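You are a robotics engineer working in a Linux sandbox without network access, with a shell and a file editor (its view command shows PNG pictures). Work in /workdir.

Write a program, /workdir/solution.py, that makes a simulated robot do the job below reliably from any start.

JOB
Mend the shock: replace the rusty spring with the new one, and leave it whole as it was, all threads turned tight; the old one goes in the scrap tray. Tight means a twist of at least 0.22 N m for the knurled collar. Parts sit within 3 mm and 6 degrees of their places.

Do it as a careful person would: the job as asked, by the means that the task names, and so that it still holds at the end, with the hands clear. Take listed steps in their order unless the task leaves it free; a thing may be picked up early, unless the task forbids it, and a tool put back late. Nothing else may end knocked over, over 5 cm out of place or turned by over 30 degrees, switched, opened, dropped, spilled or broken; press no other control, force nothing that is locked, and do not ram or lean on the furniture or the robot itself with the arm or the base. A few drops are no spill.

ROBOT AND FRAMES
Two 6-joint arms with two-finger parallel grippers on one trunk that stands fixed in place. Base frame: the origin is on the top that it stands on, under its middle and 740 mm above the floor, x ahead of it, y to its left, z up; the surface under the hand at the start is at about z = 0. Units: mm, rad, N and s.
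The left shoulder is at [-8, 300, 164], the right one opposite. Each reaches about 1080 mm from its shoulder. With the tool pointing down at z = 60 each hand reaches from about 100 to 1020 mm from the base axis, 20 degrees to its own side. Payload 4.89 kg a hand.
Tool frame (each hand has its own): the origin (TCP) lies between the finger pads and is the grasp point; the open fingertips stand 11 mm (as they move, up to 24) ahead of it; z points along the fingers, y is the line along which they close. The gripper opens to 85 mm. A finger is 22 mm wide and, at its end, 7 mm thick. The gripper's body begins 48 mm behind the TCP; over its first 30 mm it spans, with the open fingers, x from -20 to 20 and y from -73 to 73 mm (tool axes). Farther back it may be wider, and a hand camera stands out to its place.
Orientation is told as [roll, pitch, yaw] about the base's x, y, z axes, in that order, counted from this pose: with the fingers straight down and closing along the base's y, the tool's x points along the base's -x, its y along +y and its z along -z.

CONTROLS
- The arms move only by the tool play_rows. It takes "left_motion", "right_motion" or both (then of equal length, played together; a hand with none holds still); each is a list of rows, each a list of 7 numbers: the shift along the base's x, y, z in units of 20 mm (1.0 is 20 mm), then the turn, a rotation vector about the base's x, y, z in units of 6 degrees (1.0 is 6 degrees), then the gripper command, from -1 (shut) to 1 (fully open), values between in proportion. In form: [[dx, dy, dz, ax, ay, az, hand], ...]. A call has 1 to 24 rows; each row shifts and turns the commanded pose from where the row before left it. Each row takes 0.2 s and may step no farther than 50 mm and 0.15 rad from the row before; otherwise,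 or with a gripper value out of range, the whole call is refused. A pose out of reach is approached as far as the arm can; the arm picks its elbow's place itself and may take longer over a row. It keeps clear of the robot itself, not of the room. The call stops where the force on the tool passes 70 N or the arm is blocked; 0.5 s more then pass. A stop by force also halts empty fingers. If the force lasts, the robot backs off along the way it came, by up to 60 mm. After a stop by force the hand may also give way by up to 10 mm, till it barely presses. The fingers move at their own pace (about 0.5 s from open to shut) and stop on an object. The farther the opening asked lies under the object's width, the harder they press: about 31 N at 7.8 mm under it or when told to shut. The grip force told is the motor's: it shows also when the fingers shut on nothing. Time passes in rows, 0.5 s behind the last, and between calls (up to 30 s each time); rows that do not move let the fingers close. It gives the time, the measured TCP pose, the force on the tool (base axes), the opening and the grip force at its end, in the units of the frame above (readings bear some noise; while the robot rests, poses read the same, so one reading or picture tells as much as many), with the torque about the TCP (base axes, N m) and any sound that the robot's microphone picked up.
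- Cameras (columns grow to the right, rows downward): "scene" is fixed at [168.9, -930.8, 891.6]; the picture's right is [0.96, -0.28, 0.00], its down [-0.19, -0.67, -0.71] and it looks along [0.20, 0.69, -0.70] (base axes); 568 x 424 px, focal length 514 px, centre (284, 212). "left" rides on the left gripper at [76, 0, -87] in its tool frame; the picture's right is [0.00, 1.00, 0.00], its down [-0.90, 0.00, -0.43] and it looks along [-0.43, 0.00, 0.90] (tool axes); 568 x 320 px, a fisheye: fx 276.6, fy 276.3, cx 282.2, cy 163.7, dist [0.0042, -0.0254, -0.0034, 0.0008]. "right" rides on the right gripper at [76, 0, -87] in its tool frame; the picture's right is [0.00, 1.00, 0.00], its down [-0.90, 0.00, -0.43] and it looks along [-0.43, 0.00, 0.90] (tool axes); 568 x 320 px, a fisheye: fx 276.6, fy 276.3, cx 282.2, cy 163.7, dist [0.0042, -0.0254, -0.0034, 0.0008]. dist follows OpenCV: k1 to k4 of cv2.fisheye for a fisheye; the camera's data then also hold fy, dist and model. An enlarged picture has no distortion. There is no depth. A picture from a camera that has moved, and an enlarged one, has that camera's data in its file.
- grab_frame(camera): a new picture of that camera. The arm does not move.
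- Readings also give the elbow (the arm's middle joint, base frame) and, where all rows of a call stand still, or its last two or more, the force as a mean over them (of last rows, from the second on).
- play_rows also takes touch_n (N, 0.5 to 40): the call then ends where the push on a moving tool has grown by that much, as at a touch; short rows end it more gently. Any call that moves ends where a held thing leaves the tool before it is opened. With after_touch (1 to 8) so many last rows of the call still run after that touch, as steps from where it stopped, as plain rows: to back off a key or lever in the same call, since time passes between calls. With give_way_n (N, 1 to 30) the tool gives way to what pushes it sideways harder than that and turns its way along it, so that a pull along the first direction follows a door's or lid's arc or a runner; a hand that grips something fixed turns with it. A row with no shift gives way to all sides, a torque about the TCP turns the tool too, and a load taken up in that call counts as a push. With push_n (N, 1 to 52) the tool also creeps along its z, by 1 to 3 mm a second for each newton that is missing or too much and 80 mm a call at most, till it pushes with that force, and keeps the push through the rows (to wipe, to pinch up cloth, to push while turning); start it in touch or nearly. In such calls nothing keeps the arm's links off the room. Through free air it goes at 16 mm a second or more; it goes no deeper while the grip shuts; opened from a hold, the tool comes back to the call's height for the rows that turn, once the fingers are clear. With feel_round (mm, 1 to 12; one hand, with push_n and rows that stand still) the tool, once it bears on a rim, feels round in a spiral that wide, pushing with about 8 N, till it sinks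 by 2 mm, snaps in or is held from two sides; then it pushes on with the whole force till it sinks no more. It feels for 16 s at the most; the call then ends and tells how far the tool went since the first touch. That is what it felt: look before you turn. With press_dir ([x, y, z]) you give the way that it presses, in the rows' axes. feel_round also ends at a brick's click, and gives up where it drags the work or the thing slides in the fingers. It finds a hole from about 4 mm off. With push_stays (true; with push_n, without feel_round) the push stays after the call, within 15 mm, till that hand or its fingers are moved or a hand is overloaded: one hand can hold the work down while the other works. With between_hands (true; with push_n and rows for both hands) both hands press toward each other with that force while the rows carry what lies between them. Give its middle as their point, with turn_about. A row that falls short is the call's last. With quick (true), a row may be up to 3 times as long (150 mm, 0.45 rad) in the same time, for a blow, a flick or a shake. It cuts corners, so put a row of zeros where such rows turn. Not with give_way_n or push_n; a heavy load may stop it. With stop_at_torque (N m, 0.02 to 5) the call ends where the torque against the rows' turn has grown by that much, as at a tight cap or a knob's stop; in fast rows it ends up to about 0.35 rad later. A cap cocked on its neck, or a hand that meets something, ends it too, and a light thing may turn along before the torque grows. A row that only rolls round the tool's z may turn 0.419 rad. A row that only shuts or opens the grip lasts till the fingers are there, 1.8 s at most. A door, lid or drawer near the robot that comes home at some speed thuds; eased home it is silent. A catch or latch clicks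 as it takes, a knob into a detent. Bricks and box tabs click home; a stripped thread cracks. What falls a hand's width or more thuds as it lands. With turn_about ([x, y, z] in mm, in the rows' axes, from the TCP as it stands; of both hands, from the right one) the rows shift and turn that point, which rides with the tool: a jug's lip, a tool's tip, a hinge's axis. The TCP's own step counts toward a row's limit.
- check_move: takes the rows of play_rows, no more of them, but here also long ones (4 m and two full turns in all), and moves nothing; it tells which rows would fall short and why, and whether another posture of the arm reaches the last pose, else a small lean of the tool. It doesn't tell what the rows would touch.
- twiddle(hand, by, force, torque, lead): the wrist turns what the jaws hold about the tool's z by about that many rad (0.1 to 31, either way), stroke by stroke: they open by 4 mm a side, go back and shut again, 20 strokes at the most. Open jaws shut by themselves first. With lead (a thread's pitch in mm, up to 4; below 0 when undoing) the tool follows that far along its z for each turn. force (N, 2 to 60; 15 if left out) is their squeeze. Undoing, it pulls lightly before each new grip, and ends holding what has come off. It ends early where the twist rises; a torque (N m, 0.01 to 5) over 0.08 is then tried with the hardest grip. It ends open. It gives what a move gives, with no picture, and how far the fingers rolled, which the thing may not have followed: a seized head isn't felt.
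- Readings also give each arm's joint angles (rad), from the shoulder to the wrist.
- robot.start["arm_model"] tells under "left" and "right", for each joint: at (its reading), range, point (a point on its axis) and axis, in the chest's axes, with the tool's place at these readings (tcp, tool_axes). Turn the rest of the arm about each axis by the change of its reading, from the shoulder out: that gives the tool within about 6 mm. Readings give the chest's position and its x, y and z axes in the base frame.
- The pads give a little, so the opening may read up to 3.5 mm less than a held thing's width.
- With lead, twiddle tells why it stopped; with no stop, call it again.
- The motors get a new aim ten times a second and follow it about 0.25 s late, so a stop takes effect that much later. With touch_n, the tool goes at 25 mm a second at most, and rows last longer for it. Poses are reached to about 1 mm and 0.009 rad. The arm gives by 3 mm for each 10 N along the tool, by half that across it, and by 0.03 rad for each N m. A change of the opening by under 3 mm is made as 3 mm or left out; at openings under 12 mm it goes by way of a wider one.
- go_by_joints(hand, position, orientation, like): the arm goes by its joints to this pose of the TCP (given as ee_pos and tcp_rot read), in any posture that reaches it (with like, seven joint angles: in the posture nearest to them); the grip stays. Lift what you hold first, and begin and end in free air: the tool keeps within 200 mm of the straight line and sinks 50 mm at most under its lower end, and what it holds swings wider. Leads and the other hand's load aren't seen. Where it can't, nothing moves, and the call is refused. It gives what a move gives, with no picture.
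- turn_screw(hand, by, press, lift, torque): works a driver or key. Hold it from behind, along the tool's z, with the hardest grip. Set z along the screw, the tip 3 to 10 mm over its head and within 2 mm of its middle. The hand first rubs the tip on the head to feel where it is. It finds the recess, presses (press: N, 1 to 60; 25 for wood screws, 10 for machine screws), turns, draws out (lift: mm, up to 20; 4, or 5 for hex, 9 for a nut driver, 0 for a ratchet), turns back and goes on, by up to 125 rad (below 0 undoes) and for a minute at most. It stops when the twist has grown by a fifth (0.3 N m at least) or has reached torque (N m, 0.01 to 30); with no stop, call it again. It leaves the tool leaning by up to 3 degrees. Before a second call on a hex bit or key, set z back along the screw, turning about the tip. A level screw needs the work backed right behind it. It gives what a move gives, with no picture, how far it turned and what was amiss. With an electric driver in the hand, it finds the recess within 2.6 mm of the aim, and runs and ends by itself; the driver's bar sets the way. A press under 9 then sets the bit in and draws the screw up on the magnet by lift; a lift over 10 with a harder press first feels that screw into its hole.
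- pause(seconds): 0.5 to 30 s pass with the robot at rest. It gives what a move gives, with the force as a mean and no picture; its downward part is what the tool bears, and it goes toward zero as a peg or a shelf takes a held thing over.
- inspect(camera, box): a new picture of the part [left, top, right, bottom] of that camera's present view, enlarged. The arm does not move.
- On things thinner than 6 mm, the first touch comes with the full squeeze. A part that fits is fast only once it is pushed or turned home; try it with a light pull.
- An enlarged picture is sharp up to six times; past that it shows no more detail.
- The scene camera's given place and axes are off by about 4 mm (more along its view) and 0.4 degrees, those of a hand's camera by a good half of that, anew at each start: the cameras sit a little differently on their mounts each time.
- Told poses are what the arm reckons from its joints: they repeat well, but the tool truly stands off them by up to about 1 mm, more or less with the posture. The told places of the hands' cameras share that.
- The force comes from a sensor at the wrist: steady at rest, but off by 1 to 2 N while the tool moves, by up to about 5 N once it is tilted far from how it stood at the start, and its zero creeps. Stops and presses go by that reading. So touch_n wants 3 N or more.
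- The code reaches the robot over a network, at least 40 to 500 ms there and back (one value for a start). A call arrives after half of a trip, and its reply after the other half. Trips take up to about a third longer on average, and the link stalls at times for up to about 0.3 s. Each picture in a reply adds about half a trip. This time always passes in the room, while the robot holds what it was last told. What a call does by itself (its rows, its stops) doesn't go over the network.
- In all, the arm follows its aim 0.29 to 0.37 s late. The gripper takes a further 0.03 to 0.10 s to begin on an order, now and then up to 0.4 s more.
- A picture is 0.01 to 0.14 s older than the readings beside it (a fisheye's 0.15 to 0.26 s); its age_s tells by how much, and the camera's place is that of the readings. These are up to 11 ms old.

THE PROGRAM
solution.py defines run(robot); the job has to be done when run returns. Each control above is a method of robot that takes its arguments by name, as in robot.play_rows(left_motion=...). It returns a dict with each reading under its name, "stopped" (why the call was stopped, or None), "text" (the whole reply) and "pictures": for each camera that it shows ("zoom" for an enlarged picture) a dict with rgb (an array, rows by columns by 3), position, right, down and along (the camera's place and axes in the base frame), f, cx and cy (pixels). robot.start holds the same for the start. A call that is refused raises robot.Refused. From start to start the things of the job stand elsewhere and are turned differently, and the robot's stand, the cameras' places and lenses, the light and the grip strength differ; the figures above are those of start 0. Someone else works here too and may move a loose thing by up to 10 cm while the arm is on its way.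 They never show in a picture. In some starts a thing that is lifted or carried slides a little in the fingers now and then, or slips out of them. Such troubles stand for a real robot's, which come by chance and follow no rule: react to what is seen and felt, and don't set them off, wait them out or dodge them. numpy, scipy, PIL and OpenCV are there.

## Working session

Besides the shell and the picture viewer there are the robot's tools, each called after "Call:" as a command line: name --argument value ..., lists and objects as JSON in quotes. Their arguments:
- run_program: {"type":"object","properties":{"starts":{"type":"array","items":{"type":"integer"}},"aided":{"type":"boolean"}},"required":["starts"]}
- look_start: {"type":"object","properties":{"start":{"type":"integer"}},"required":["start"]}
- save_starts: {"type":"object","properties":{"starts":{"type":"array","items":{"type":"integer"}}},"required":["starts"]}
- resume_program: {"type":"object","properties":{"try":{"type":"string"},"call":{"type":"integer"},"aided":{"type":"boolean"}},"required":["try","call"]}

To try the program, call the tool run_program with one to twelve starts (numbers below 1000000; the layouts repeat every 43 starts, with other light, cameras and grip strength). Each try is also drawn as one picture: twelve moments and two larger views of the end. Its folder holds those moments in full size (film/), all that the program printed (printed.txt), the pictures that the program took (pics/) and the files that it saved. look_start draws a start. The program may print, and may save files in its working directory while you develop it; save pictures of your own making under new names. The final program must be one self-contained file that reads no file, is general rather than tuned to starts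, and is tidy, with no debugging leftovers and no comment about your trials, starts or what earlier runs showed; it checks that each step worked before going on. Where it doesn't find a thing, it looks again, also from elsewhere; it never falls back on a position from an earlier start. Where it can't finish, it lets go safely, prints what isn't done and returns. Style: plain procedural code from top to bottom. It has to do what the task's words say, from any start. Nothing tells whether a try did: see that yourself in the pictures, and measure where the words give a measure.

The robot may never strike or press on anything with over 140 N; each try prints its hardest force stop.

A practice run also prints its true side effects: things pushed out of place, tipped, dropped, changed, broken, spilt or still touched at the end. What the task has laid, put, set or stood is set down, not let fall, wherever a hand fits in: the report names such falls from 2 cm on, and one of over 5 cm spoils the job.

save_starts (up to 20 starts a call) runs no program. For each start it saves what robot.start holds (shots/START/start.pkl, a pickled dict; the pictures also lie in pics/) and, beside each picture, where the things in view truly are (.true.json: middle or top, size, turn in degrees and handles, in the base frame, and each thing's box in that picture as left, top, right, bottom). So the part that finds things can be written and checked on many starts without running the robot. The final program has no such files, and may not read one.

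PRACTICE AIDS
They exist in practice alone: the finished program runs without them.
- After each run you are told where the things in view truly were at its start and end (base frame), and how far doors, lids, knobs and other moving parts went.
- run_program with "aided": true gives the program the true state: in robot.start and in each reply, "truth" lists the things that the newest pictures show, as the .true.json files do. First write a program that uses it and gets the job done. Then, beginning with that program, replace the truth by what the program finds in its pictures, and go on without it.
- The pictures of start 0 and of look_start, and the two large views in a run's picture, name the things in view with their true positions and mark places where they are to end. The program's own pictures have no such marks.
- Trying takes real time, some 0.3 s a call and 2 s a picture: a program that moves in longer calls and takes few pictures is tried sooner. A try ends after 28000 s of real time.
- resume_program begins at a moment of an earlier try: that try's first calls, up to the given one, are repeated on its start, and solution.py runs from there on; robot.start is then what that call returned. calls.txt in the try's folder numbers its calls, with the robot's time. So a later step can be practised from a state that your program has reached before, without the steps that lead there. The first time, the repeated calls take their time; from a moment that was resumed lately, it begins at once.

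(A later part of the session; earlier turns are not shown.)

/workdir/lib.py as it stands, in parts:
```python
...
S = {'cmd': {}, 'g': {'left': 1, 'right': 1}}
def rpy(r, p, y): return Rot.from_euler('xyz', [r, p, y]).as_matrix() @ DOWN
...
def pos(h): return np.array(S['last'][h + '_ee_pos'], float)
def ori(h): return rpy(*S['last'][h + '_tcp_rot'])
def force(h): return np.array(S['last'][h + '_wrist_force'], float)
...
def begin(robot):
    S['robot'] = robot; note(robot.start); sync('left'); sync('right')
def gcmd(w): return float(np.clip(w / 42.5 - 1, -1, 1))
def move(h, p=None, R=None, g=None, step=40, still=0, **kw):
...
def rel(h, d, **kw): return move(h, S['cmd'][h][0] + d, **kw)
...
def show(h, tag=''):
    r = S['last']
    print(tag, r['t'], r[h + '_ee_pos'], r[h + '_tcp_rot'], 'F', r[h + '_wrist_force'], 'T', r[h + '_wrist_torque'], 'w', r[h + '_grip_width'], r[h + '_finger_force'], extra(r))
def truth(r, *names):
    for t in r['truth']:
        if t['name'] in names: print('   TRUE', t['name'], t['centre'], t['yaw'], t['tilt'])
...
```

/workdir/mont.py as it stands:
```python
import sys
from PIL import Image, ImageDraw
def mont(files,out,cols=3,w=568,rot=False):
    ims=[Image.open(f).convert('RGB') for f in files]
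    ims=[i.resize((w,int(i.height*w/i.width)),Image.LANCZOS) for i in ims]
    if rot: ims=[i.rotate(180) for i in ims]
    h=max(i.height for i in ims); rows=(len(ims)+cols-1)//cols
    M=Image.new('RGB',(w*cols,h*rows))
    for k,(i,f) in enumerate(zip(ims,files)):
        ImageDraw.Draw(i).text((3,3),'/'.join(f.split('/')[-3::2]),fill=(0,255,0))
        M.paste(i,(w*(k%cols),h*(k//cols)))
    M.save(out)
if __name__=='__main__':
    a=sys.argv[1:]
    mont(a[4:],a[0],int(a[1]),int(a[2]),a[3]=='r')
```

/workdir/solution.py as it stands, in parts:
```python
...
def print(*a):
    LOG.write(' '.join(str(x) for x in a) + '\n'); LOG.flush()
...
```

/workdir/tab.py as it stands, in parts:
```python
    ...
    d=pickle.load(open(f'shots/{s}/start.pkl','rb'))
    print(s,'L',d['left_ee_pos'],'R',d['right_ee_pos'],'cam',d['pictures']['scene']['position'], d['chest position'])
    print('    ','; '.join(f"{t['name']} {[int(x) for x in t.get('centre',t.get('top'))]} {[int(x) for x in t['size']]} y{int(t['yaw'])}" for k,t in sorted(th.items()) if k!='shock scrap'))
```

Call:
resume_program --try "013_start2" --call 209 --aided true

```text
start 2: the program ran to its end; ended at 504 s after 50 calls; force stops 0; side effects: none; picture: runs/014_start2/film.png
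truly, at the start (base frame, mm): new spring middle [371.0, -132.0, 48.0], turned 128.0 degrees; nylon washer middle [350.0, 50.0, 155.0], turned -90.0 degrees; knurled collar middle [350.0, 50.0, 166.0], turned -90.0 degrees; eye bush middle [350.0, 61.0, 195.0], turned 90.0 degrees; eye bush middle [350.0, 39.0, 195.0], turned 90.0 degrees; rusty spring middle [350.0, 50.0, 104.0], turned -90.0 degrees; shock scrap top [430.0, 330.0, 4.0], turned -90.0 degrees; leaflet middle [721.0, -206.0, 133.0], turned -74.0 degrees; scrap tray middle [430.0, 330.0, 18.0], turned -90.0 degrees; wooden mallet middle [790.0, 550.0, 30.0], turned -82.0 degrees
truly, at the end (base frame, mm): new spring middle [349.0, 50.0, 104.0], turned 128.0 degrees; nylon washer middle [350.0, 50.0, 155.0], turned -90.0 degrees; knurled collar middle [350.0, 50.0, 166.0], turned -144.0 degrees; eye bush middle [350.0, 62.0, 195.0], turned 2.0 degrees; eye bush middle [350.0, 38.0, 195.0], turned 1.0 degrees; rusty spring middle [429.0, 330.0, 52.0], turned -90.0 degrees; shock scrap top [430.0, 330.0, 4.0], turned -90.0 degrees; leaflet middle [721.0, -206.0, 133.0], turned -74.0 degrees; scrap tray middle [430.0, 330.0, 18.0], turned -90.0 degrees
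```

```bash
cd /workdir; cut -c1-170 $(find runs/014* -name log.txt) | sed -E 's/\[-?0\.0[0-9]*, -?0\.0[0-9]*, (-?[0-9.]+)\] F/F/; s/T \[.*\] w/w/';  P=runs/014_start2/pics; python3 mont.py pics/b.png 3 400 r $P/*zoom.png
```

```text
bush 441.7 [250.1, 183.3, 27.8] F [-0.4, 0.1, 0.5] w 18.5 28.5 
before 448.2 [350.4, 81.5, 212.5] F [-0.6, 0.2, 0.4] w 18.5 28.2 
   TRUE eye bush [350.0, 74.0, 194.0] 0.0 90
   TRUE eye bush [259.0, 252.0, 10.0] -90.0 90
in 449.7 [350.5, 78.0, 212.3] F [-0.2, 0.0, 0.3] w 18.5 28.8 
in 451.1 [350.9, 76.8, 212.3] F [-0.6, 0.3, 0.4] w 18.5 28.7 
in 452.4 [350.1, 75.9, 212.6] F [-0.4, 0.4, 0.1] w 18.5 28.5 
in 453.8 [350.5, 74.6, 212.3] F [-0.3, 0.7, -0.1] w 18.5 28.9 
in 455.2 [350.1, 74.1, 212.5] F [0.2, 2.5, 0.7] w 18.5 28.9 
in 456.5 [350.0, 73.9, 212.6] F [-1.1, 6.0, 1.2] w 18.5 28.8 
in 457.9 [349.6, 71.6, 212.9] F [-0.5, 0.4, 1.2] w 18.5 28.3 
in 459.3 [350.4, 71.2, 213.1] F [-2.4, 1.2, 0.7] w 18.5 28.9 
in 460.6 [350.4, 70.2, 213.4] F [-2.1, 3.1, 0.9] w 18.5 29.1 
in 462.0 [350.4, 70.1, 213.4] F [-3.0, 6.0, 3.1] w 18.5 28.6 
in 463.4 [350.3, 70.0, 213.4] F [-1.9, 9.0, 3.2] w 18.5 28.9 
in 464.8 [350.3, 69.9, 213.4] F [-3.3, 13.7, 3.8] w 18.5 28.5 
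in 466.1 [350.2, 69.7, 213.4] F [-2.5, 16.3, 3.7] w 18.5 29.0 
   TRUE eye bush [350.0, 62.0, 195.0] -3.0 89
   TRUE eye bush [259.0, 252.0, 10.0] -90.0 90
open 468.2 [350.3, 70.1, 213.5] F [-0.4, 0.3, 0.2] w 35.9 0.1 
   TRUE eye bush [350.0, 62.0, 195.0] 2.0 90
   TRUE eye bush [259.0, 252.0, 10.0] -90.0 90
bush 476.0 [250.0, 251.7, 27.1] F [-0.5, -0.4, 1.3] w 18.5 29.3 
before 482.6 [351.6, 17.4, 212.7] F [0.1, 0.2, 0.1] w 18.5 28.8 
   TRUE eye bush [350.0, 62.0, 195.0] 2.0 90
   TRUE eye bush [352.0, 26.0, 195.0] 0.0 90
in 484.1 [351.7, 21.1, 212.4] F [-0.3, 0.2, 0.4] w 18.5 28.9 
in 485.5 [351.0, 22.3, 212.3] F [0.1, -0.2, 0.3] w 18.5 29.2 
in 486.9 [351.8, 23.3, 212.3] F [-0.1, -0.1, 0.5] w 18.5 28.9 
in 488.2 [351.2, 24.7, 212.2] F [-0.2, -0.4, 0.5] w 18.5 28.9 
in 489.6 [351.3, 24.8, 212.2] F [-1.9, -2.9, 0.7] w 18.5 27.8 
in 491.0 [350.9, 25.3, 212.7] F [-3.0, -5.9, 0.9] w 18.5 29.1 
in 492.4 [350.9, 25.3, 212.7] F [-3.0, -5.7, 0.9] w 18.5 28.1 
in 493.7 [350.4, 28.0, 212.6] F [-4.4, -1.6, 1.0] w 18.5 28.7 
in 495.1 [350.3, 28.8, 212.5] F [-4.8, -2.8, 0.3] w 18.5 29.1 
in 496.5 [350.2, 28.9, 212.5] F [-4.4, -5.8, -0.1] w 18.5 29.1 
in 497.8 [350.3, 29.0, 212.6] F [-6.0, -9.0, -0.1] w 18.5 28.7 
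in 499.2 [350.2, 29.2, 212.7] F [-5.0, -13.9, -1.2] w 18.5 28.7 
in 500.6 [350.2, 29.2, 212.7] F [-5.0, -13.8, -1.3] w 18.5 28.4 
   TRUE eye bush [350.0, 62.0, 195.0] 2.0 90
   TRUE eye bush [350.0, 38.0, 195.0] -2.0 89
open 502.7 [350.2, 29.0, 212.7] F [-0.3, 0.0, 0.0] w 35.9 0.1 
   TRUE eye bush [350.0, 62.0, 195.0] 2.0 90
   TRUE eye bush [350.0, 38.0, 195.0] 1.0 90
```

View /workdir/pics/b.png

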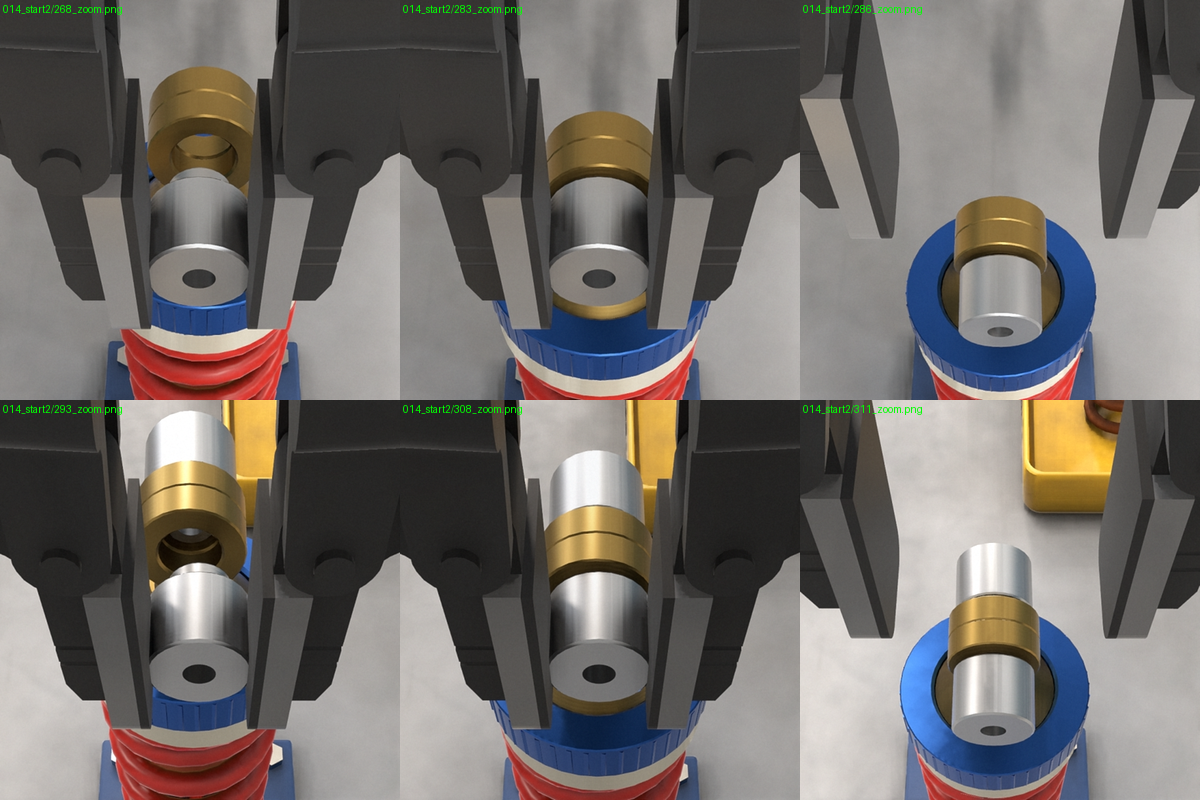

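```bash
cd /workdir; tail -2 runs/014_start2/calls.txt; cat > e1.py <<'E'
def run(robot):
    begin(robot); h='left'; S['g'][h]=gcmd(60)
    move(h,[350,50,260],rpy(0,0,0))
    r=robot.inspect(camera='left',box=[244,150,324,230]); truth(r,'eye bush')
    move(h,[350,50,208]); move(h,g=-1,still=2); show(h,'pinch')
    move(h,still=2); show(h,'pinch')
    move(h,g=gcmd(60)); show(h,'open'); move(h,[350,50,260])
    r=robot.inspect(camera='left',box=[244,150,324,230]); truth(r,'eye bush')
    move(h,[350,50+19.5,260],rpy(0,0,-np.pi/2),g=gcmd(40)); move(h,[350,69.5,212]); move(h,g=-1); show(h,'shut')
    for i in range(6):
        rel(h,[0,0.7,0],still=2); show(h,'pull')
    for i in range(10):
        rel(h,[0,-1.5,0],still=2); show(h,'push')
        if force(h)[1]>35: break
    r=robot.inspect(camera='left',box=[214,160,354,300]); truth(r,'eye bush')
    move(h,g=gcmd(40)); show(h,'open'); move(h,[350,69.5,260]);  move(h,[350,50,260],rpy(0,0,0))
    r=robot.inspect(camera='left',box=[244,150,324,230]); truth(r,'eye bush')
E
cat lib.py e1.py > solution.py
```

```text
258 503.9 s play_rows
259 503.9 s inspect
```

Call:
resume_program --try "014_start2" --call 258 --aided true

```text
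start 2: the program ran to its end; ended at 553 s after 32 calls; force stops 0; side effects: none; picture: runs/015_start2/film.png
truly, at the start (base frame, mm): new spring middle [371.0, -132.0, 48.0], turned 128.0 degrees; nylon washer middle [350.0, 50.0, 155.0], turned -90.0 degrees; knurled collar middle [350.0, 50.0, 166.0], turned -90.0 degrees; eye bush middle [350.0, 61.0, 195.0], turned 90.0 degrees; eye bush middle [350.0, 39.0, 195.0], turned 90.0 degrees; rusty spring middle [350.0, 50.0, 104.0], turned -90.0 degrees; shock scrap top [430.0, 330.0, 4.0], turned -90.0 degrees; leaflet middle [721.0, -206.0, 133.0], turned -74.0 degrees; scrap tray middle [430.0, 330.0, 18.0], turned -90.0 degrees; wooden mallet middle [790.0, 550.0, 30.0], turned -82.0 degrees
truly, at the end (base frame, mm): new spring middle [349.0, 50.0, 104.0], turned 128.0 degrees; nylon washer middle [350.0, 50.0, 155.0], turned -90.0 degrees; knurled collar middle [350.0, 50.0, 166.0], turned -144.0 degrees; eye bush middle [350.0, 61.0, 195.0], turned 0.0 degrees; eye bush middle [350.0, 39.0, 195.0], turned 0.0 degrees; rusty spring middle [429.0, 330.0, 52.0], turned -90.0 degrees; leaflet middle [721.0, -206.0, 133.0], turned -74.0 degrees; scrap tray middle [430.0, 330.0, 18.0], turned -90.0 degrees
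```

```bash
cd /workdir; cut -c1-170 $(find runs/015* -name log.txt) | sed -E 's/\[-?0\.0[0-9]*, -?0\.0[0-9]*, (-?[0-9.]+)\] F/F/; s/T \[.*\] w/w/';  P=runs/015_start2/pics; python3 mont.py pics/b.png 4 400 r $P/*zoom.png
```

```text
   TRUE eye bush [350.0, 62.0, 195.0] 2.0 90
   TRUE eye bush [350.0, 38.0, 195.0] 1.0 90
pinch 514.7 [350.6, 49.8, 209.0] F [0.8, 3.6, 3.0] w 42.9 28.9 heard: snap, snap
pinch 516.1 [350.6, 49.8, 209.0] F [0.7, 3.7, 3.0] w 42.9 28.9 
open 517.7 [350.6, 49.9, 208.9] F [-0.4, 0.3, 0.2] w 59.9 0.1 
   TRUE eye bush [350.0, 61.0, 195.0] 0.0 90
   TRUE eye bush [350.0, 39.0, 195.0] 0.0 90
shut 524.7 [350.0, 68.7, 212.4] F [-1.6, -0.1, 1.1] w 18.5 28.9 
pull 526.0 [350.0, 68.7, 212.4] F [-1.6, 0.0, 0.9] w 18.5 28.8 
pull 527.4 [350.0, 68.8, 212.4] F [-2.1, -3.2, 0.1] w 18.5 28.9 
pull 528.8 [350.1, 71.4, 212.2] F [0.2, -0.1, 0.3] w 18.5 28.6 heard: pop
pull 530.1 [350.1, 71.4, 212.2] F [0.1, -0.2, 0.5] w 18.5 28.9 
pull 531.5 [350.4, 72.0, 212.2] F [-1.7, -0.6, 0.4] w 18.5 29.2 
pull 532.9 [350.2, 72.9, 212.2] F [-0.2, -0.1, 0.3] w 18.5 29.0 
push 534.3 [350.4, 71.3, 212.1] F [-1.5, 0.5, 0.6] w 18.5 29.2 
push 535.6 [350.4, 70.1, 212.3] F [-1.8, 0.3, 0.4] w 18.5 28.9 
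push 537.0 [350.4, 69.8, 212.3] F [-2.1, 5.4, 0.5] w 18.5 28.0 
push 538.4 [350.3, 69.7, 212.4] F [-1.0, 8.2, 0.6] w 18.5 28.9 
push 539.7 [350.4, 69.3, 212.5] F [-1.2, 15.2, 1.1] w 18.5 28.8 
push 541.1 [350.0, 68.4, 212.5] F [-3.8, 17.3, 1.5] w 18.5 28.9 heard: snap
push 542.5 [350.0, 68.1, 212.5] F [-3.2, 20.1, 2.0] w 18.5 28.2 
push 543.9 [349.9, 67.1, 212.2] F [-4.6, 22.4, 2.2] w 18.5 28.6 
push 545.2 [349.9, 67.0, 212.3] F [-4.5, 26.2, 3.0] w 18.5 29.0 
push 546.6 [349.9, 67.0, 212.3] F [-4.5, 34.5, 3.7] w 18.5 28.8 
   TRUE eye bush [350.0, 61.0, 195.0] -1.0 90
   TRUE eye bush [350.0, 39.0, 195.0] 0.0 90
open 548.7 [349.9, 67.0, 212.3] F [-0.4, 0.2, 0.5] w 40.0 0.0 
   TRUE eye bush [350.0, 61.0, 195.0] 0.0 90
   TRUE eye bush [350.0, 39.0, 195.0] 0.0 90
```

View /workdir/pics/b.png

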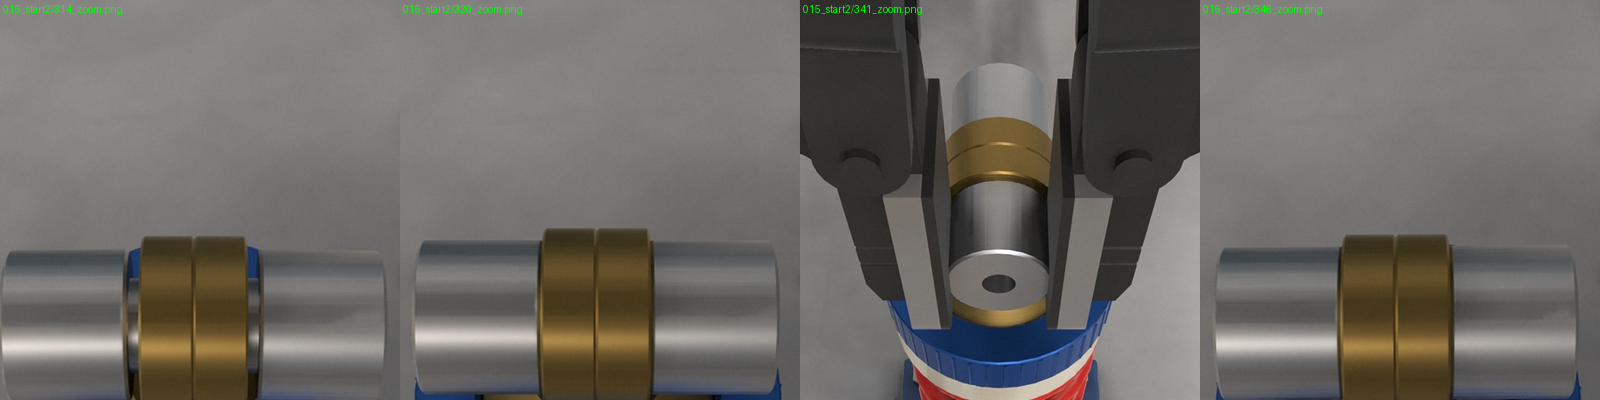

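```bash
mkdir -p /workdir/src; cd /workdir
cat > src/b_vision.py <<'E'


# ---------------------------------------------------------------- pictures

def picture(hand, raw):
    """A hand camera's picture, with the camera's place corrected by its measured mounting error."""
    axes = np.array([raw['right'], raw['down'], raw['along']], float)
    return dict(rgb=np.asarray(raw['rgb'], np.float32), axes=axes,
                eye=np.array(raw['position'], float) + state['mount'][hand] @ axes,
                f=np.array([raw['f'], raw.get('fy', raw['f'])], float),
                c=np.array([raw['cx'], raw['cy']], float), dist=raw.get('dist'))


def project(pic, points):
    q = (np.asarray(points, float) - pic['eye']) @ pic['axes'].T
    if pic['dist'] is None:
        return q[..., :2] / np.maximum(q[..., 2:], 1.0) * pic['f'] + pic['c'] - 0.5
    off = np.maximum(np.hypot(q[..., 0], q[..., 1]), 1e-9)
    angle = np.minimum(np.arctan2(off, q[..., 2]), 1.5)
    bent = angle * np.polyval(list(pic['dist'])[::-1] + [1.0], angle ** 2)
    return q[..., :2] * (bent / off)[..., None] * pic['f'] + pic['c'] - 0.5


def sample(image, uv, outside=0.0):
    flat = uv.reshape(-1, 2).astype(np.float32)
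    block = np.resize(flat, (len(flat) // 1024 + 1, 1024, 2))
    got = cv2.remap(image, block, None, cv2.INTER_LINEAR, borderValue=(outside,) * 3)
    return got.reshape((-1,) + image.shape[2:])[:len(flat)].reshape(uv.shape[:-1] + image.shape[2:])


def in_frame(pic, uv, margin=3):
    height, width = pic['rgb'].shape[:2]
    return np.all((uv > margin) & (uv < np.array([width, height]) - 1 - margin), axis=-1)


# ---------------------------------------------------------------- outlines of the parts

def tube_outline(tubes, eye):
    """Visible rim and contour points of a set of tubes, with their tangents, as seen from eye."""
    points, tangents = [], []
    for axis, low, high, outer, inner in tubes:
        w, u, v = np.roll(np.eye(3), -axis, axis=0)
        for radius in (outer, inner)[:1 + (inner > 0)]:
            a = np.linspace(0, 2 * np.pi, int(12 + 2 * radius), endpoint=False)[:, None]
            for end in (low, high):
                points.append(end * w + radius * (np.cos(a) * u + np.sin(a) * v))
                tangents.append(np.cos(a) * v - np.sin(a) * u)
        off = np.hypot(eye @ u, eye @ v)
        if off > 1.2 * outer:
            along = np.linspace(low + 1, high - 1, int((high - low) / 2))[:, None]
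            for a in np.arctan2(eye @ v, eye @ u) + np.array([-1, 1]) * np.arccos(outer / off):
                points.append(along * w + outer * (np.cos(a) * u + np.sin(a) * v))
                tangents.append(np.tile(w, (len(along), 1)))
    points, tangents = np.vstack(points), np.vstack(tangents)
    rays = points[:, None] + unit(eye - points)[:, None] * np.r_[0.7:6:0.7, 6:60:1.5][:, None]
    hidden = np.zeros(len(points), bool)
    for axis, low, high, outer, inner in tubes:
        along = rays[..., axis]
        off = np.sqrt(np.maximum((rays ** 2).sum(-1) - along ** 2, 0))
        hidden |= ((along > low - 0.05) & (along < high + 0.05) & (off < outer - 0.1) & (off > inner + 0.1)).any(1)
    return points[~hidden], tangents[~hidden]


def coil(turn):
    """The middle of the spring's wire, so many turns below its upper end."""
    drop = np.interp(turn, [0, COIL_CLOSED, COIL_TURNS - COIL_CLOSED, COIL_TURNS],
                     [COIL_START, COIL_SHUT, SPRING_LENGTH - COIL_SHUT, SPRING_LENGTH - COIL_START])
    a = -2 * np.pi * turn
    return np.stack([COIL_RADIUS * np.cos(a), COIL_RADIUS * np.sin(a), SPRING_LENGTH / 2 - drop], -1)


def coil_outline(eye):
    turn = np.arange(0.02, COIL_TURNS, 1 / 36)
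    middle, tangents = coil(turn), unit(coil(turn + 0.001) - coil(turn))
    side = WIRE_RADIUS * unit(np.cross(tangents, eye - middle))
    points, tangents = np.vstack([middle + side, middle - side]), np.vstack([tangents, tangents])
    view = unit(eye - points)
    to_wire = coil(np.arange(0, COIL_TURNS, 1 / 60))[None] - points[:, None]
    ahead = np.einsum('pwk,pk->pw', to_wire, view)
    hidden = ((ahead > 1) & ((to_wire ** 2).sum(-1) - ahead ** 2 < (WIRE_RADIUS - 0.25) ** 2)).any(1)
    keep = ~hidden & (np.abs(points[:, 2]) < SPRING_LENGTH / 2) & (np.abs((tangents * view).sum(1)) < 0.85)
    return points[keep], tangents[keep]


def outline(pic, shape, place, turn):
    """The edges that a part in this pose shows: points in the base frame, pixels and pixel normals."""
    eye = (pic['eye'] - place) @ turn
    points, tangents = coil_outline(eye) if shape == 'spring' else tube_outline(SHAPES[shape], eye)
    points = place + points @ turn.T
    uv = project(pic, points)
    along = unit(project(pic, points + 0.1 * tangents @ turn.T) - uv)
    return points, uv, np.stack([-along[:, 1], along[:, 0]], -1)


# ---------------------------------------------------------------- fitting outlines to a picture

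def gradients(image, blur):
    image = cv2.GaussianBlur(image * (110 / max(float(np.median(image)), 30)), (0, 0), blur)
    return cv2.Sobel(image, cv2.CV_32F, 1, 0) / 8, cv2.Sobel(image, cv2.CV_32F, 0, 1) / 8


def edge_strength(gx, gy, nx, ny):
    across = np.sqrt(((gx * nx + gy * ny) ** 2).mean(-1))
    along = np.sqrt(((gy * nx - gx * ny) ** 2).mean(-1))
    return np.maximum(across - along, 0)


def refine(pic, shape, place, turn, shifts, spins, reach=3.0):
    """Pull a pose onto the picture's edges. Gives the pose and the share of the outline that is found."""
    if 'slopes' not in pic:
        pic['slopes'] = gradients(pic['rgb'], 1.2)
    scale = pic['f'][0] / np.linalg.norm(place - pic['eye'])
    share = 0.0
    for span in (reach, reach, reach * 0.6, 1.3, 1.0, 0.8, 0.7):
        points, uv, normals = outline(pic, shape, place, turn)
        seen = in_frame(pic, uv)
        if seen.sum() < max(20, 0.4 * len(seen)):
            return place, turn, 0.0
        points, uv, normals = points[seen], uv[seen], normals[seen]
        width = max(span * scale, 2.0)
        steps = np.arange(-np.ceil(width), np.ceil(width) + 0.1, 0.5)
        across = uv[:, None] + normals[:, None] * steps[:, None]
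        gx, gy = (sample(g, across) for g in pic['slopes'])
        strength = edge_strength(gx, gy, normals[:, 0, None, None], normals[:, 1, None, None])
        peak = (strength[:, 1:-1] >= strength[:, :-2]) & (strength[:, 1:-1] > strength[:, 2:])
        merit = peak * np.sqrt(strength[:, 1:-1]) * np.exp(-(steps[1:-1] / width) ** 2)
        best = merit.argmax(1) + 1
        found = strength[np.arange(len(best)), best] * (merit.max(1) > 0)
        miss, trust = steps[best], found ** 2 / (found ** 2 + 1.2 ** 2)
        moves = [np.tile(s, (len(points), 1)) for s in shifts] + [np.cross(s, points - place) / 25 for s in spins]
        slope = np.stack([((project(pic, points + 0.1 * m) - uv) * normals).sum(1) / 0.1 for m in moves], 1)
        change = np.zeros(len(moves))
        for _ in range(4):
            weight = trust / (1 + ((miss - slope @ change) / (0.45 * width)) ** 2)
            change = np.linalg.solve(slope.T * weight @ slope + scale ** 2 * 0.2 * np.eye(len(moves)),
                                     slope.T * weight @ miss)
        share = float(np.mean(trust * (np.abs(miss - slope @ change) < max(0.5 * scale, 1.2))))
        place = place + change[:len(shifts)] @ np.array(shifts)
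        if len(spins):
            turn = rotation(change[len(shifts):] @ np.array(spins) / 25) @ turn
    return place, turn, share


def search(pic, shape, poses, offsets, step):
    """Rank the poses, each at its best offset, by how much of the outline lies on edges of the picture."""
    shrink = min(1.0, 1.5 * np.linalg.norm(poses[0][0] - pic['eye']) / (step * pic['f'][0]))
    gx, gy = gradients(cv2.resize(pic['rgb'], None, fx=shrink, fy=shrink, interpolation=cv2.INTER_AREA), 0.6)
    maps = np.array([edge_strength(gx, gy, np.cos(a), np.sin(a)) for a in np.arange(12) * np.pi / 12], np.float32)
    maps = np.pad(maps / (maps + 4), ((0, 0), (1, 1), (1, 1)))
    ranked = []
    for place, turn in poses:
        points, _, normals = outline(pic, shape, place, turn)
        bins = np.round(np.arctan2(normals[:, 1], normals[:, 0]) * 12 / np.pi).astype(int) % 12
        every = max(1, len(points) // 90)
        uv = np.round((project(pic, points[::every] + offsets[:, None]) + 0.5) * shrink + 0.5).astype(int)
        score = maps[bins[::every], uv[..., 1].clip(0, maps.shape[1] - 1), uv[..., 0].clip(0, maps.shape[2] - 1)].mean(1)
        ranked.append((score.max(), place + offsets[score.argmax()], turn))
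    return sorted(ranked, key=lambda entry: -entry[0])


def lattice(first, second, reach, step):
    a, b = np.meshgrid(*[np.arange(-reach, reach + 0.01, step)] * 2)
    near = np.hypot(a, b) <= reach + 0.01
    return a[near, None] * first + b[near, None] * second
E
cat > vt.py <<'E'
import numpy as np, cv2, json, glob
from PIL import Image
from scipy.spatial.transform import Rotation
X,Y,Z=np.eye(3)
def unit(v): return v/np.maximum(np.linalg.norm(v,axis=-1,keepdims=True),1e-9)
def rotation(v): return Rotation.from_rotvec(v).as_matrix()
state={'mount':{'left':np.zeros(3),'right':np.zeros(3)}}
SPRING_LENGTH=97; COIL_RADIUS=21; WIRE_RADIUS=3.5; COIL_TURNS=6.5; COIL_CLOSED=0.75; COIL_START=1; COIL_SHUT=7
SHAPES={'collar':[(2,-6,6,25,16)],'washer':[(2,-4.5,4.5,25,16.5)],'bush':[(2,-7.5,7.5,9.5,3),(2,7.5,13.5,6,3)]}
exec(open('src/b_vision.py').read())
def load(f):
    d=json.load(open(f.replace('.png','.json'))); d['rgb']=np.array(Image.open(f).convert('RGB')); return picture('left',d)
def draw(pic,shape,place,turn,im=None):
    im=pic['rgb'].astype(np.uint8).copy() if im is None else im
    for u in outline(pic,shape,place,turn)[1]: cv2.circle(im,(int(u[0]*8),int(u[1]*8)),8,(0,255,0),-1,cv2.LINE_AA,3)
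    return im
E
cat > t1.py <<'E'
exec(open('vt.py').read())
import sys
P='runs/009_start2/pics/'
from scipy.optimize import minimize
def score(pic,shape,place,turn):
    if 'slopes' not in pic: pic['slopes']=gradients(pic['rgb'],1.5)
    p,uv,n=outline(pic,shape,place,turn); s=in_frame(pic,uv)
    gx,gy=(sample(g,uv[s]) for g in pic['slopes'])
    return np.sqrt(edge_strength(gx,gy,n[s,0,None],n[s,1,None])).mean()
ims=[]
for f,shape,pl in ((P+'120_zoom.png','collar',[351,190,6]),(P+'136_zoom.png','washer',[431,190,4.5])):
    pic=load(f); r=search(pic,shape,[(np.array(pl,float),np.eye(3))],lattice(X,Y,10,1.5),1.5)[0]
    p,t,s=refine(pic,shape,r[1],r[2],[X,Y],[]); print(shape,p,s)
    p,t,s=refine(pic,shape,r[1],r[2],[X,Y,Z],[]); print(shape,p,s)
    ims.append(draw(pic,shape,p,t))
pic=load('runs/006_start2/pics/017_zoom.png')
r=search(pic,'bush',[(np.array([258,183,9.5]),rotation(Z*a)@rotation(Y*np.pi/2)) for a in np.arange(24)*np.pi/12],lattice(X,Y,12,1.5),1.5)
for e in r[:4]:
    p,t,s=refine(pic,'bush',e[1],e[2],[X,Y],[Z]); print(round(e[0],2),p,t[:,2].round(2),s)
p,t,s=refine(pic,'bush',r[0][1],r[0][2],[X,Y,Z],[Z]); print(p,s); ims.append(draw(pic,'bush',p,t))
for f,pl,yaw in ((P+'174_zoom.png',[349,50,271],308),(P+'179_zoom.png',[349,50,104],308),(P+'164_zoom.png',[371,-132,48],308)):
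    pic=load(f); t=rotation(Z*np.radians(yaw)); p=np.array(pl,float)
    ims.append(draw(pic,'spring',p,t))
Image.fromarray(np.vstack([np.hstack([i[::-1,::-1] for i in ims[k:k+3]]) for k in (0,3)])).save('pics/b.png')
E
python3 t1.py
```

```text
collar [348.39940764 190.25800559   6.        ] 0.504159557834799
collar [346.8343033  190.51758835  10.26342723] 0.8138307966769551
washer [428.63807171 190.88663129   4.5       ] 0.8951753406641381
washer [428.2473961  190.89641688   5.47379836] 0.9457285895659376
0.49 [253.44561226 183.28254483   9.5       ] [ 1. -0.  0.] 0.8463198734275249
0.4 [264.53201853 193.21732204   9.5       ] [-0.56 -0.83  0.  ] 0.3251712801285651
0.39 [253.42516811 183.27210327   9.5       ] [1. 0. 0.] 0.8309879182434918
0.38 [262.17067215 194.06270377   9.5       ] [-0.22 -0.98  0.  ] 0.37796278206152095
[254.40173326 183.3350557    7.70152187] 0.8594480312618632
```

View /workdir/pics/b.png

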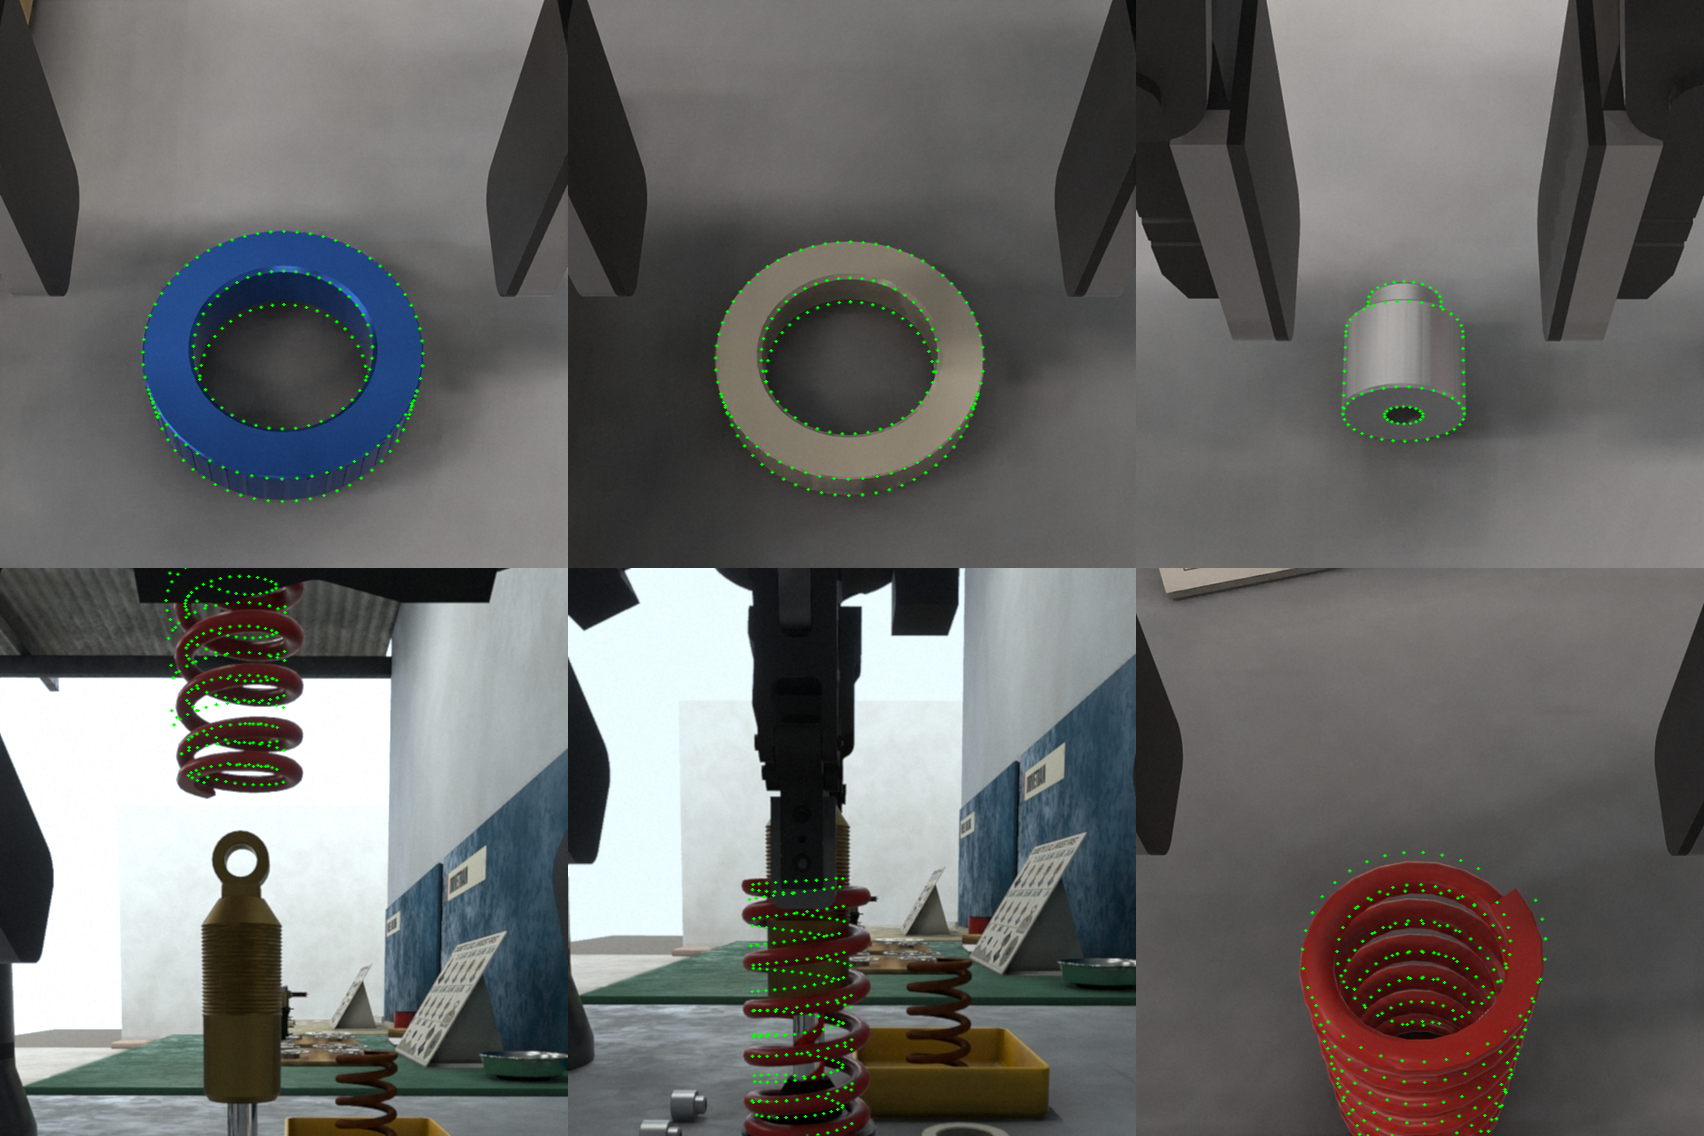

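```bash
cd /workdir; awk '$2>208 && $2<214' runs/009_start2/calls.txt; cat > e1.py <<'E'
def zoom(h,P,half):
    r=S['last']; R=ori(h); eye=pos(h)+R@[76,0,-87]; ax=np.array([R@[0,1,0],R@[-0.902,0,-0.431],R@[-0.431,0,0.902]])
    q=ax@(np.array(P)-eye); o=np.hypot(q[0],q[1]); a=np.arctan2(o,q[2]); u=q[:2]/o*a*276+[282,164]; w=half/np.linalg.norm(q)*276
    box=[int(u[0]-w),int(u[1]-w),int(u[0]+w),int(u[1]+w)]
    S['robot'].inspect(camera=h,box=box)
def run(robot):
    begin(robot); h='left'; S['g'][h]=1
    move('right',[350,-250,300]); move('right',[250,-480,450],rpy(0,0,0))
    move(h,[430,330,260])
    for P,half,z in (([351,190,6],35,70),([430.5,190,4.5],35,70),([255,183,9.5],22,60)):
        move(h,[P[0],P[1],150],rpy(0,0,0))
        for yaw,dz in ((0,0),(1.57,0),(0,60),(-1.57,0),(-3.0,0)):
            move(h,[P[0],P[1],z+dz+(70 if yaw==1.57 else 0)],rpy(0,0,yaw)); zoom(h,P,half)
        move(h,[P[0],P[1],150],rpy(0,0,-1.5))
    move(h,[255,183,300],rpy(0,0,0)); P=np.array([371,-132,48]); move(h,[371,-132,300])
    for yaw in (0,1.2,-0.8):
        for back,z,pitch in ((0,150,0),(70,150,-0.3),(80,100,-0.7)):
            move(h,[P[0]-back*np.cos(yaw),P[1]-back*np.sin(yaw),z],rpy(0,pitch,yaw)); zoom(h,P+[0,0,10],60 if back else 48)
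        move(h,[371,-132,200],rpy(0,0,yaw*0.5))
E
cat lib.py e1.py > solution.py
```

```text
123 208.5 s play_rows
124 209.6 s play_rows
125 210.8 s play_rows
126 210.9 s inspect
127 212.5 s play_rows
```

Call:
resume_program --try "009_start2" --call 125

```text
start 2: the program ran to its end; ended at 309 s after 62 calls; force stops 0; side effects: none; picture: runs/016_start2/film.png
truly, at the start (base frame, mm): new spring middle [371.0, -132.0, 48.0], turned 128.0 degrees; nylon washer middle [350.0, 50.0, 155.0], turned -90.0 degrees; knurled collar middle [350.0, 50.0, 166.0], turned -90.0 degrees; eye bush middle [350.0, 61.0, 195.0], turned 90.0 degrees; eye bush middle [350.0, 39.0, 195.0], turned 90.0 degrees; rusty spring middle [350.0, 50.0, 104.0], turned -90.0 degrees; shock scrap top [430.0, 330.0, 4.0], turned -90.0 degrees; leaflet middle [721.0, -206.0, 133.0], turned -74.0 degrees; scrap tray middle [430.0, 330.0, 18.0], turned -90.0 degrees; wooden mallet middle [790.0, 550.0, 30.0], turned -82.0 degrees
truly, at the end (base frame, mm): new spring middle [371.0, -132.0, 48.0], turned 128.0 degrees; nylon washer middle [431.0, 190.0, 5.0], turned -90.0 degrees; knurled collar middle [351.0, 190.0, 6.0], turned 108.0 degrees; eye bush middle [258.0, 183.0, 10.0], turned 90.0 degrees; eye bush middle [259.0, 252.0, 10.0], turned -90.0 degrees; rusty spring middle [429.0, 330.0, 52.0], turned -90.0 degrees; shock scrap top [430.0, 330.0, 4.0], turned -90.0 degrees; leaflet middle [721.0, -206.0, 133.0], turned -74.0 degrees
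```

```bash
cd /workdir; P=runs/016_start2/pics; ls $P/*zoom.png | wc -l; python3 mont.py pics/b.png 5 300 r $(ls $P/*zoom.png | tail -10)
```

```text
24
```

View /workdir/pics/b.png

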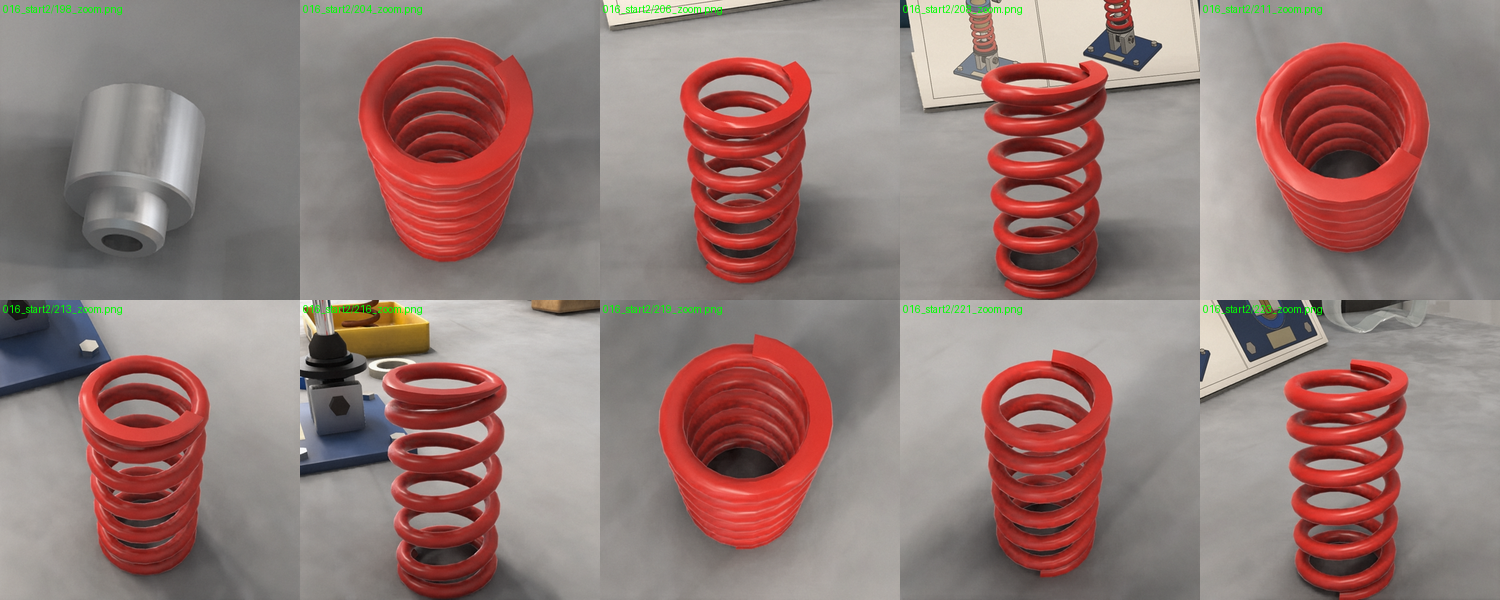

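```bash
cd /workdir; cat > t2.py <<'E'
exec(open('vt.py').read())
from scipy.optimize import minimize
F=sorted(glob.glob('runs/016_start2/pics/*zoom.png'))
pics=[load(f) for f in F]
for p in pics: p['eye0']=p['eye'].copy(); p['ax0']=p['axes'].copy()
def mount(m):
    for p in pics: p['eye']=p['eye0']+m[:3]@p['ax0']; p['axes']=rotation(np.r_[m[3:5],0]/250)@p['ax0']
def blur(b):
    for p in pics: p['slopes']=gradients(p['rgb'],b)
def score(ps,shape,place,turn):
    t=0
    for pic in ps:
        p,uv,n=outline(pic,shape,place,turn); s=in_frame(pic,uv)
        gx,gy=(sample(g,uv[s]) for g in pic['slopes'])
        t+=np.sqrt(edge_strength(gx,gy,n[s,0,None],n[s,1,None])).mean()
    return -t/len(ps)
def coord(f,x,steps,it=8):
    x=np.array(x,float); steps=np.array(steps,float); b=f(x)
    for k in range(it):
        for i in range(len(x)):
            moved=False
            for s in (1,-1):
                while True:
                    y=x.copy(); y[i]+=s*steps[i]; v=f(y)
                    if v<b-1e-5: x,b,moved=y,v,True
                    else: break
                if moved: break
            if not moved: steps[i]*=0.6
    return x,b
def f1(x):
    mount(x[:5]); SHAPES['collar']=[(2,-x[9]/2,x[9]/2,x[7],x[8])]; SHAPES['washer']=[(2,-x[14]/2,x[14]/2,x[12],x[13])]
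    return score(pics[:5],'collar',np.r_[x[5:7],x[9]/2+x[15]],np.eye(3))+score(pics[5:10],'washer',np.r_[x[10:12],x[14]/2+x[15]],np.eye(3))
x=[0,2,1,0,0,351,190,25.5,16,12,430.5,190.3,25,16.5,9,0]
for b in (6,3,1.5):
    blur(b); x,v=coord(f1,x,[b/8]*16,6); print(x.round(2),v)
def f2(y):
    SHAPES['bush']=[(2,-y[3]/2,y[3]/2,y[4],y[5]),(2,y[3]/2,y[3]/2+y[6],y[7],y[5])]
    return score(pics[10:15],'bush',np.r_[y[:2],y[4]+x[15]],rotation(Z*y[2]/20)@rotation(Y*np.pi/2))
f1(x); y=[255.5,183,0,15,9.5,3,6,6]
for b in (8,4,2):
    blur(b); y,v=coord(f2,y,[b/12]*8,6); print(y.round(2),v)
def f3(z):
    global SPRING_LENGTH,COIL_RADIUS,WIRE_RADIUS,COIL_TURNS,COIL_CLOSED,COIL_START,COIL_SHUT
    SPRING_LENGTH,COIL_RADIUS,WIRE_RADIUS,COIL_TURNS,COIL_CLOSED,COIL_START,COIL_SHUT=z[3],z[4],z[5],z[6]/10,z[7]/10,z[8],z[9]
    return score([pics[i] for i in (15,16,17,20,22,23)],'spring',np.r_[z[:2],z[3]/2+x[15]],rotation(Z*z[2]/10))
blur(4); best=[]
for N in (60,65,70):
  for cl,sh in ((7.5,6),(10,7.5)):
    z,v=coord(f3,[371,-132,-9.1,96,21,3.6,N,cl,0.5,sh],[.5]*10,2); print(z.round(2),v); best.append((v,list(z)))
z=min(best)[1]
blur(2); z,v=coord(f3,z,[.3]*10,6); print(z.round(2),v)
f3(z)
ims=[draw(pics[i],'spring',np.r_[z[:2],z[3]/2+x[15]],rotation(Z*z[2]/10))[::-1,::-1][:540,:540] for i in (15,17,23)]
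Image.fromarray(np.hstack(ims)).save('pics/b.png')
E
time python3 t2.py
```

```text
[-1.3400e+00  1.8400e+00  1.0000e-02 -7.5000e-01 -1.3000e-01  3.4995e+02
  1.8941e+02  2.5770e+01  1.6480e+01  1.0350e+01  4.2975e+02  1.8955e+02
  2.4940e+01  1.6790e+01  8.1000e+00  4.5000e-01] -3.4984336275293844
[-1.2100e+00  1.8400e+00  1.6500e+00 -7.2000e-01  0.0000e+00  3.4995e+02
  1.8933e+02  2.5540e+01  1.6340e+01  1.0660e+01  4.2988e+02  1.8960e+02
  2.4860e+01  1.6470e+01  8.0100e+00  4.2000e-01] -4.413016633669027
[-1.1400e+00  1.8400e+00  2.2800e+00 -7.2000e-01  7.0000e-02  3.4995e+02
  1.8931e+02  2.5360e+01  1.6280e+01  1.0700e+01  4.2986e+02  1.8962e+02
  2.4860e+01  1.6400e+01  7.9000e+00  4.5000e-01] -5.205448646736492
[2.5441e+02 1.8192e+02 8.0000e-02 1.4570e+01 8.8300e+00 2.6000e+00
 6.0000e+00 5.0900e+00] -0.972660737306614
[ 2.5445e+02  1.8206e+02 -9.0000e-02  1.4570e+01  8.8800e+00  2.7300e+00
  5.4700e+00  5.4500e+00] -1.302460335016174
[ 2.5441e+02  1.8182e+02 -1.5000e-01  1.4730e+01  8.8200e+00  2.9200e+00
  5.3300e+00  5.6600e+00] -1.5574270092309965
[ 370.  -132.5  -19.1   94.    21.     3.1   61.     7.5    1.     6. ] -1.5467645745864524
[ 369.5 -133.    -9.1   95.5   20.5    3.6   59.    10.5    3.5    7.5] -1.2637542559283264
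[ 370.  -132.5   -7.1   96.    21.     3.1   64.     8.     1.     6. ] -1.5109294458115503
[ 369.5 -132.5   -6.6   95.    20.7    3.1   65.    10.    -1.     7.5] -1.537715991433678
[ 369.  -132.5   -8.6   96.    20.5    3.6   70.     8.     0.5    6.3] -1.2373558277805132
[ 369.  -132.5   -8.6   94.5   20.5    3.6   71.    10.    -1.5    7.5] -1.234740558849145
[ 370.04 -132.72  -19.1    93.89   20.7     3.28   61.24    7.5     0.96
    6.  ] -2.03274248837667
real	0m23.807s
user	0m23.515s
sys	0m0.395s
```

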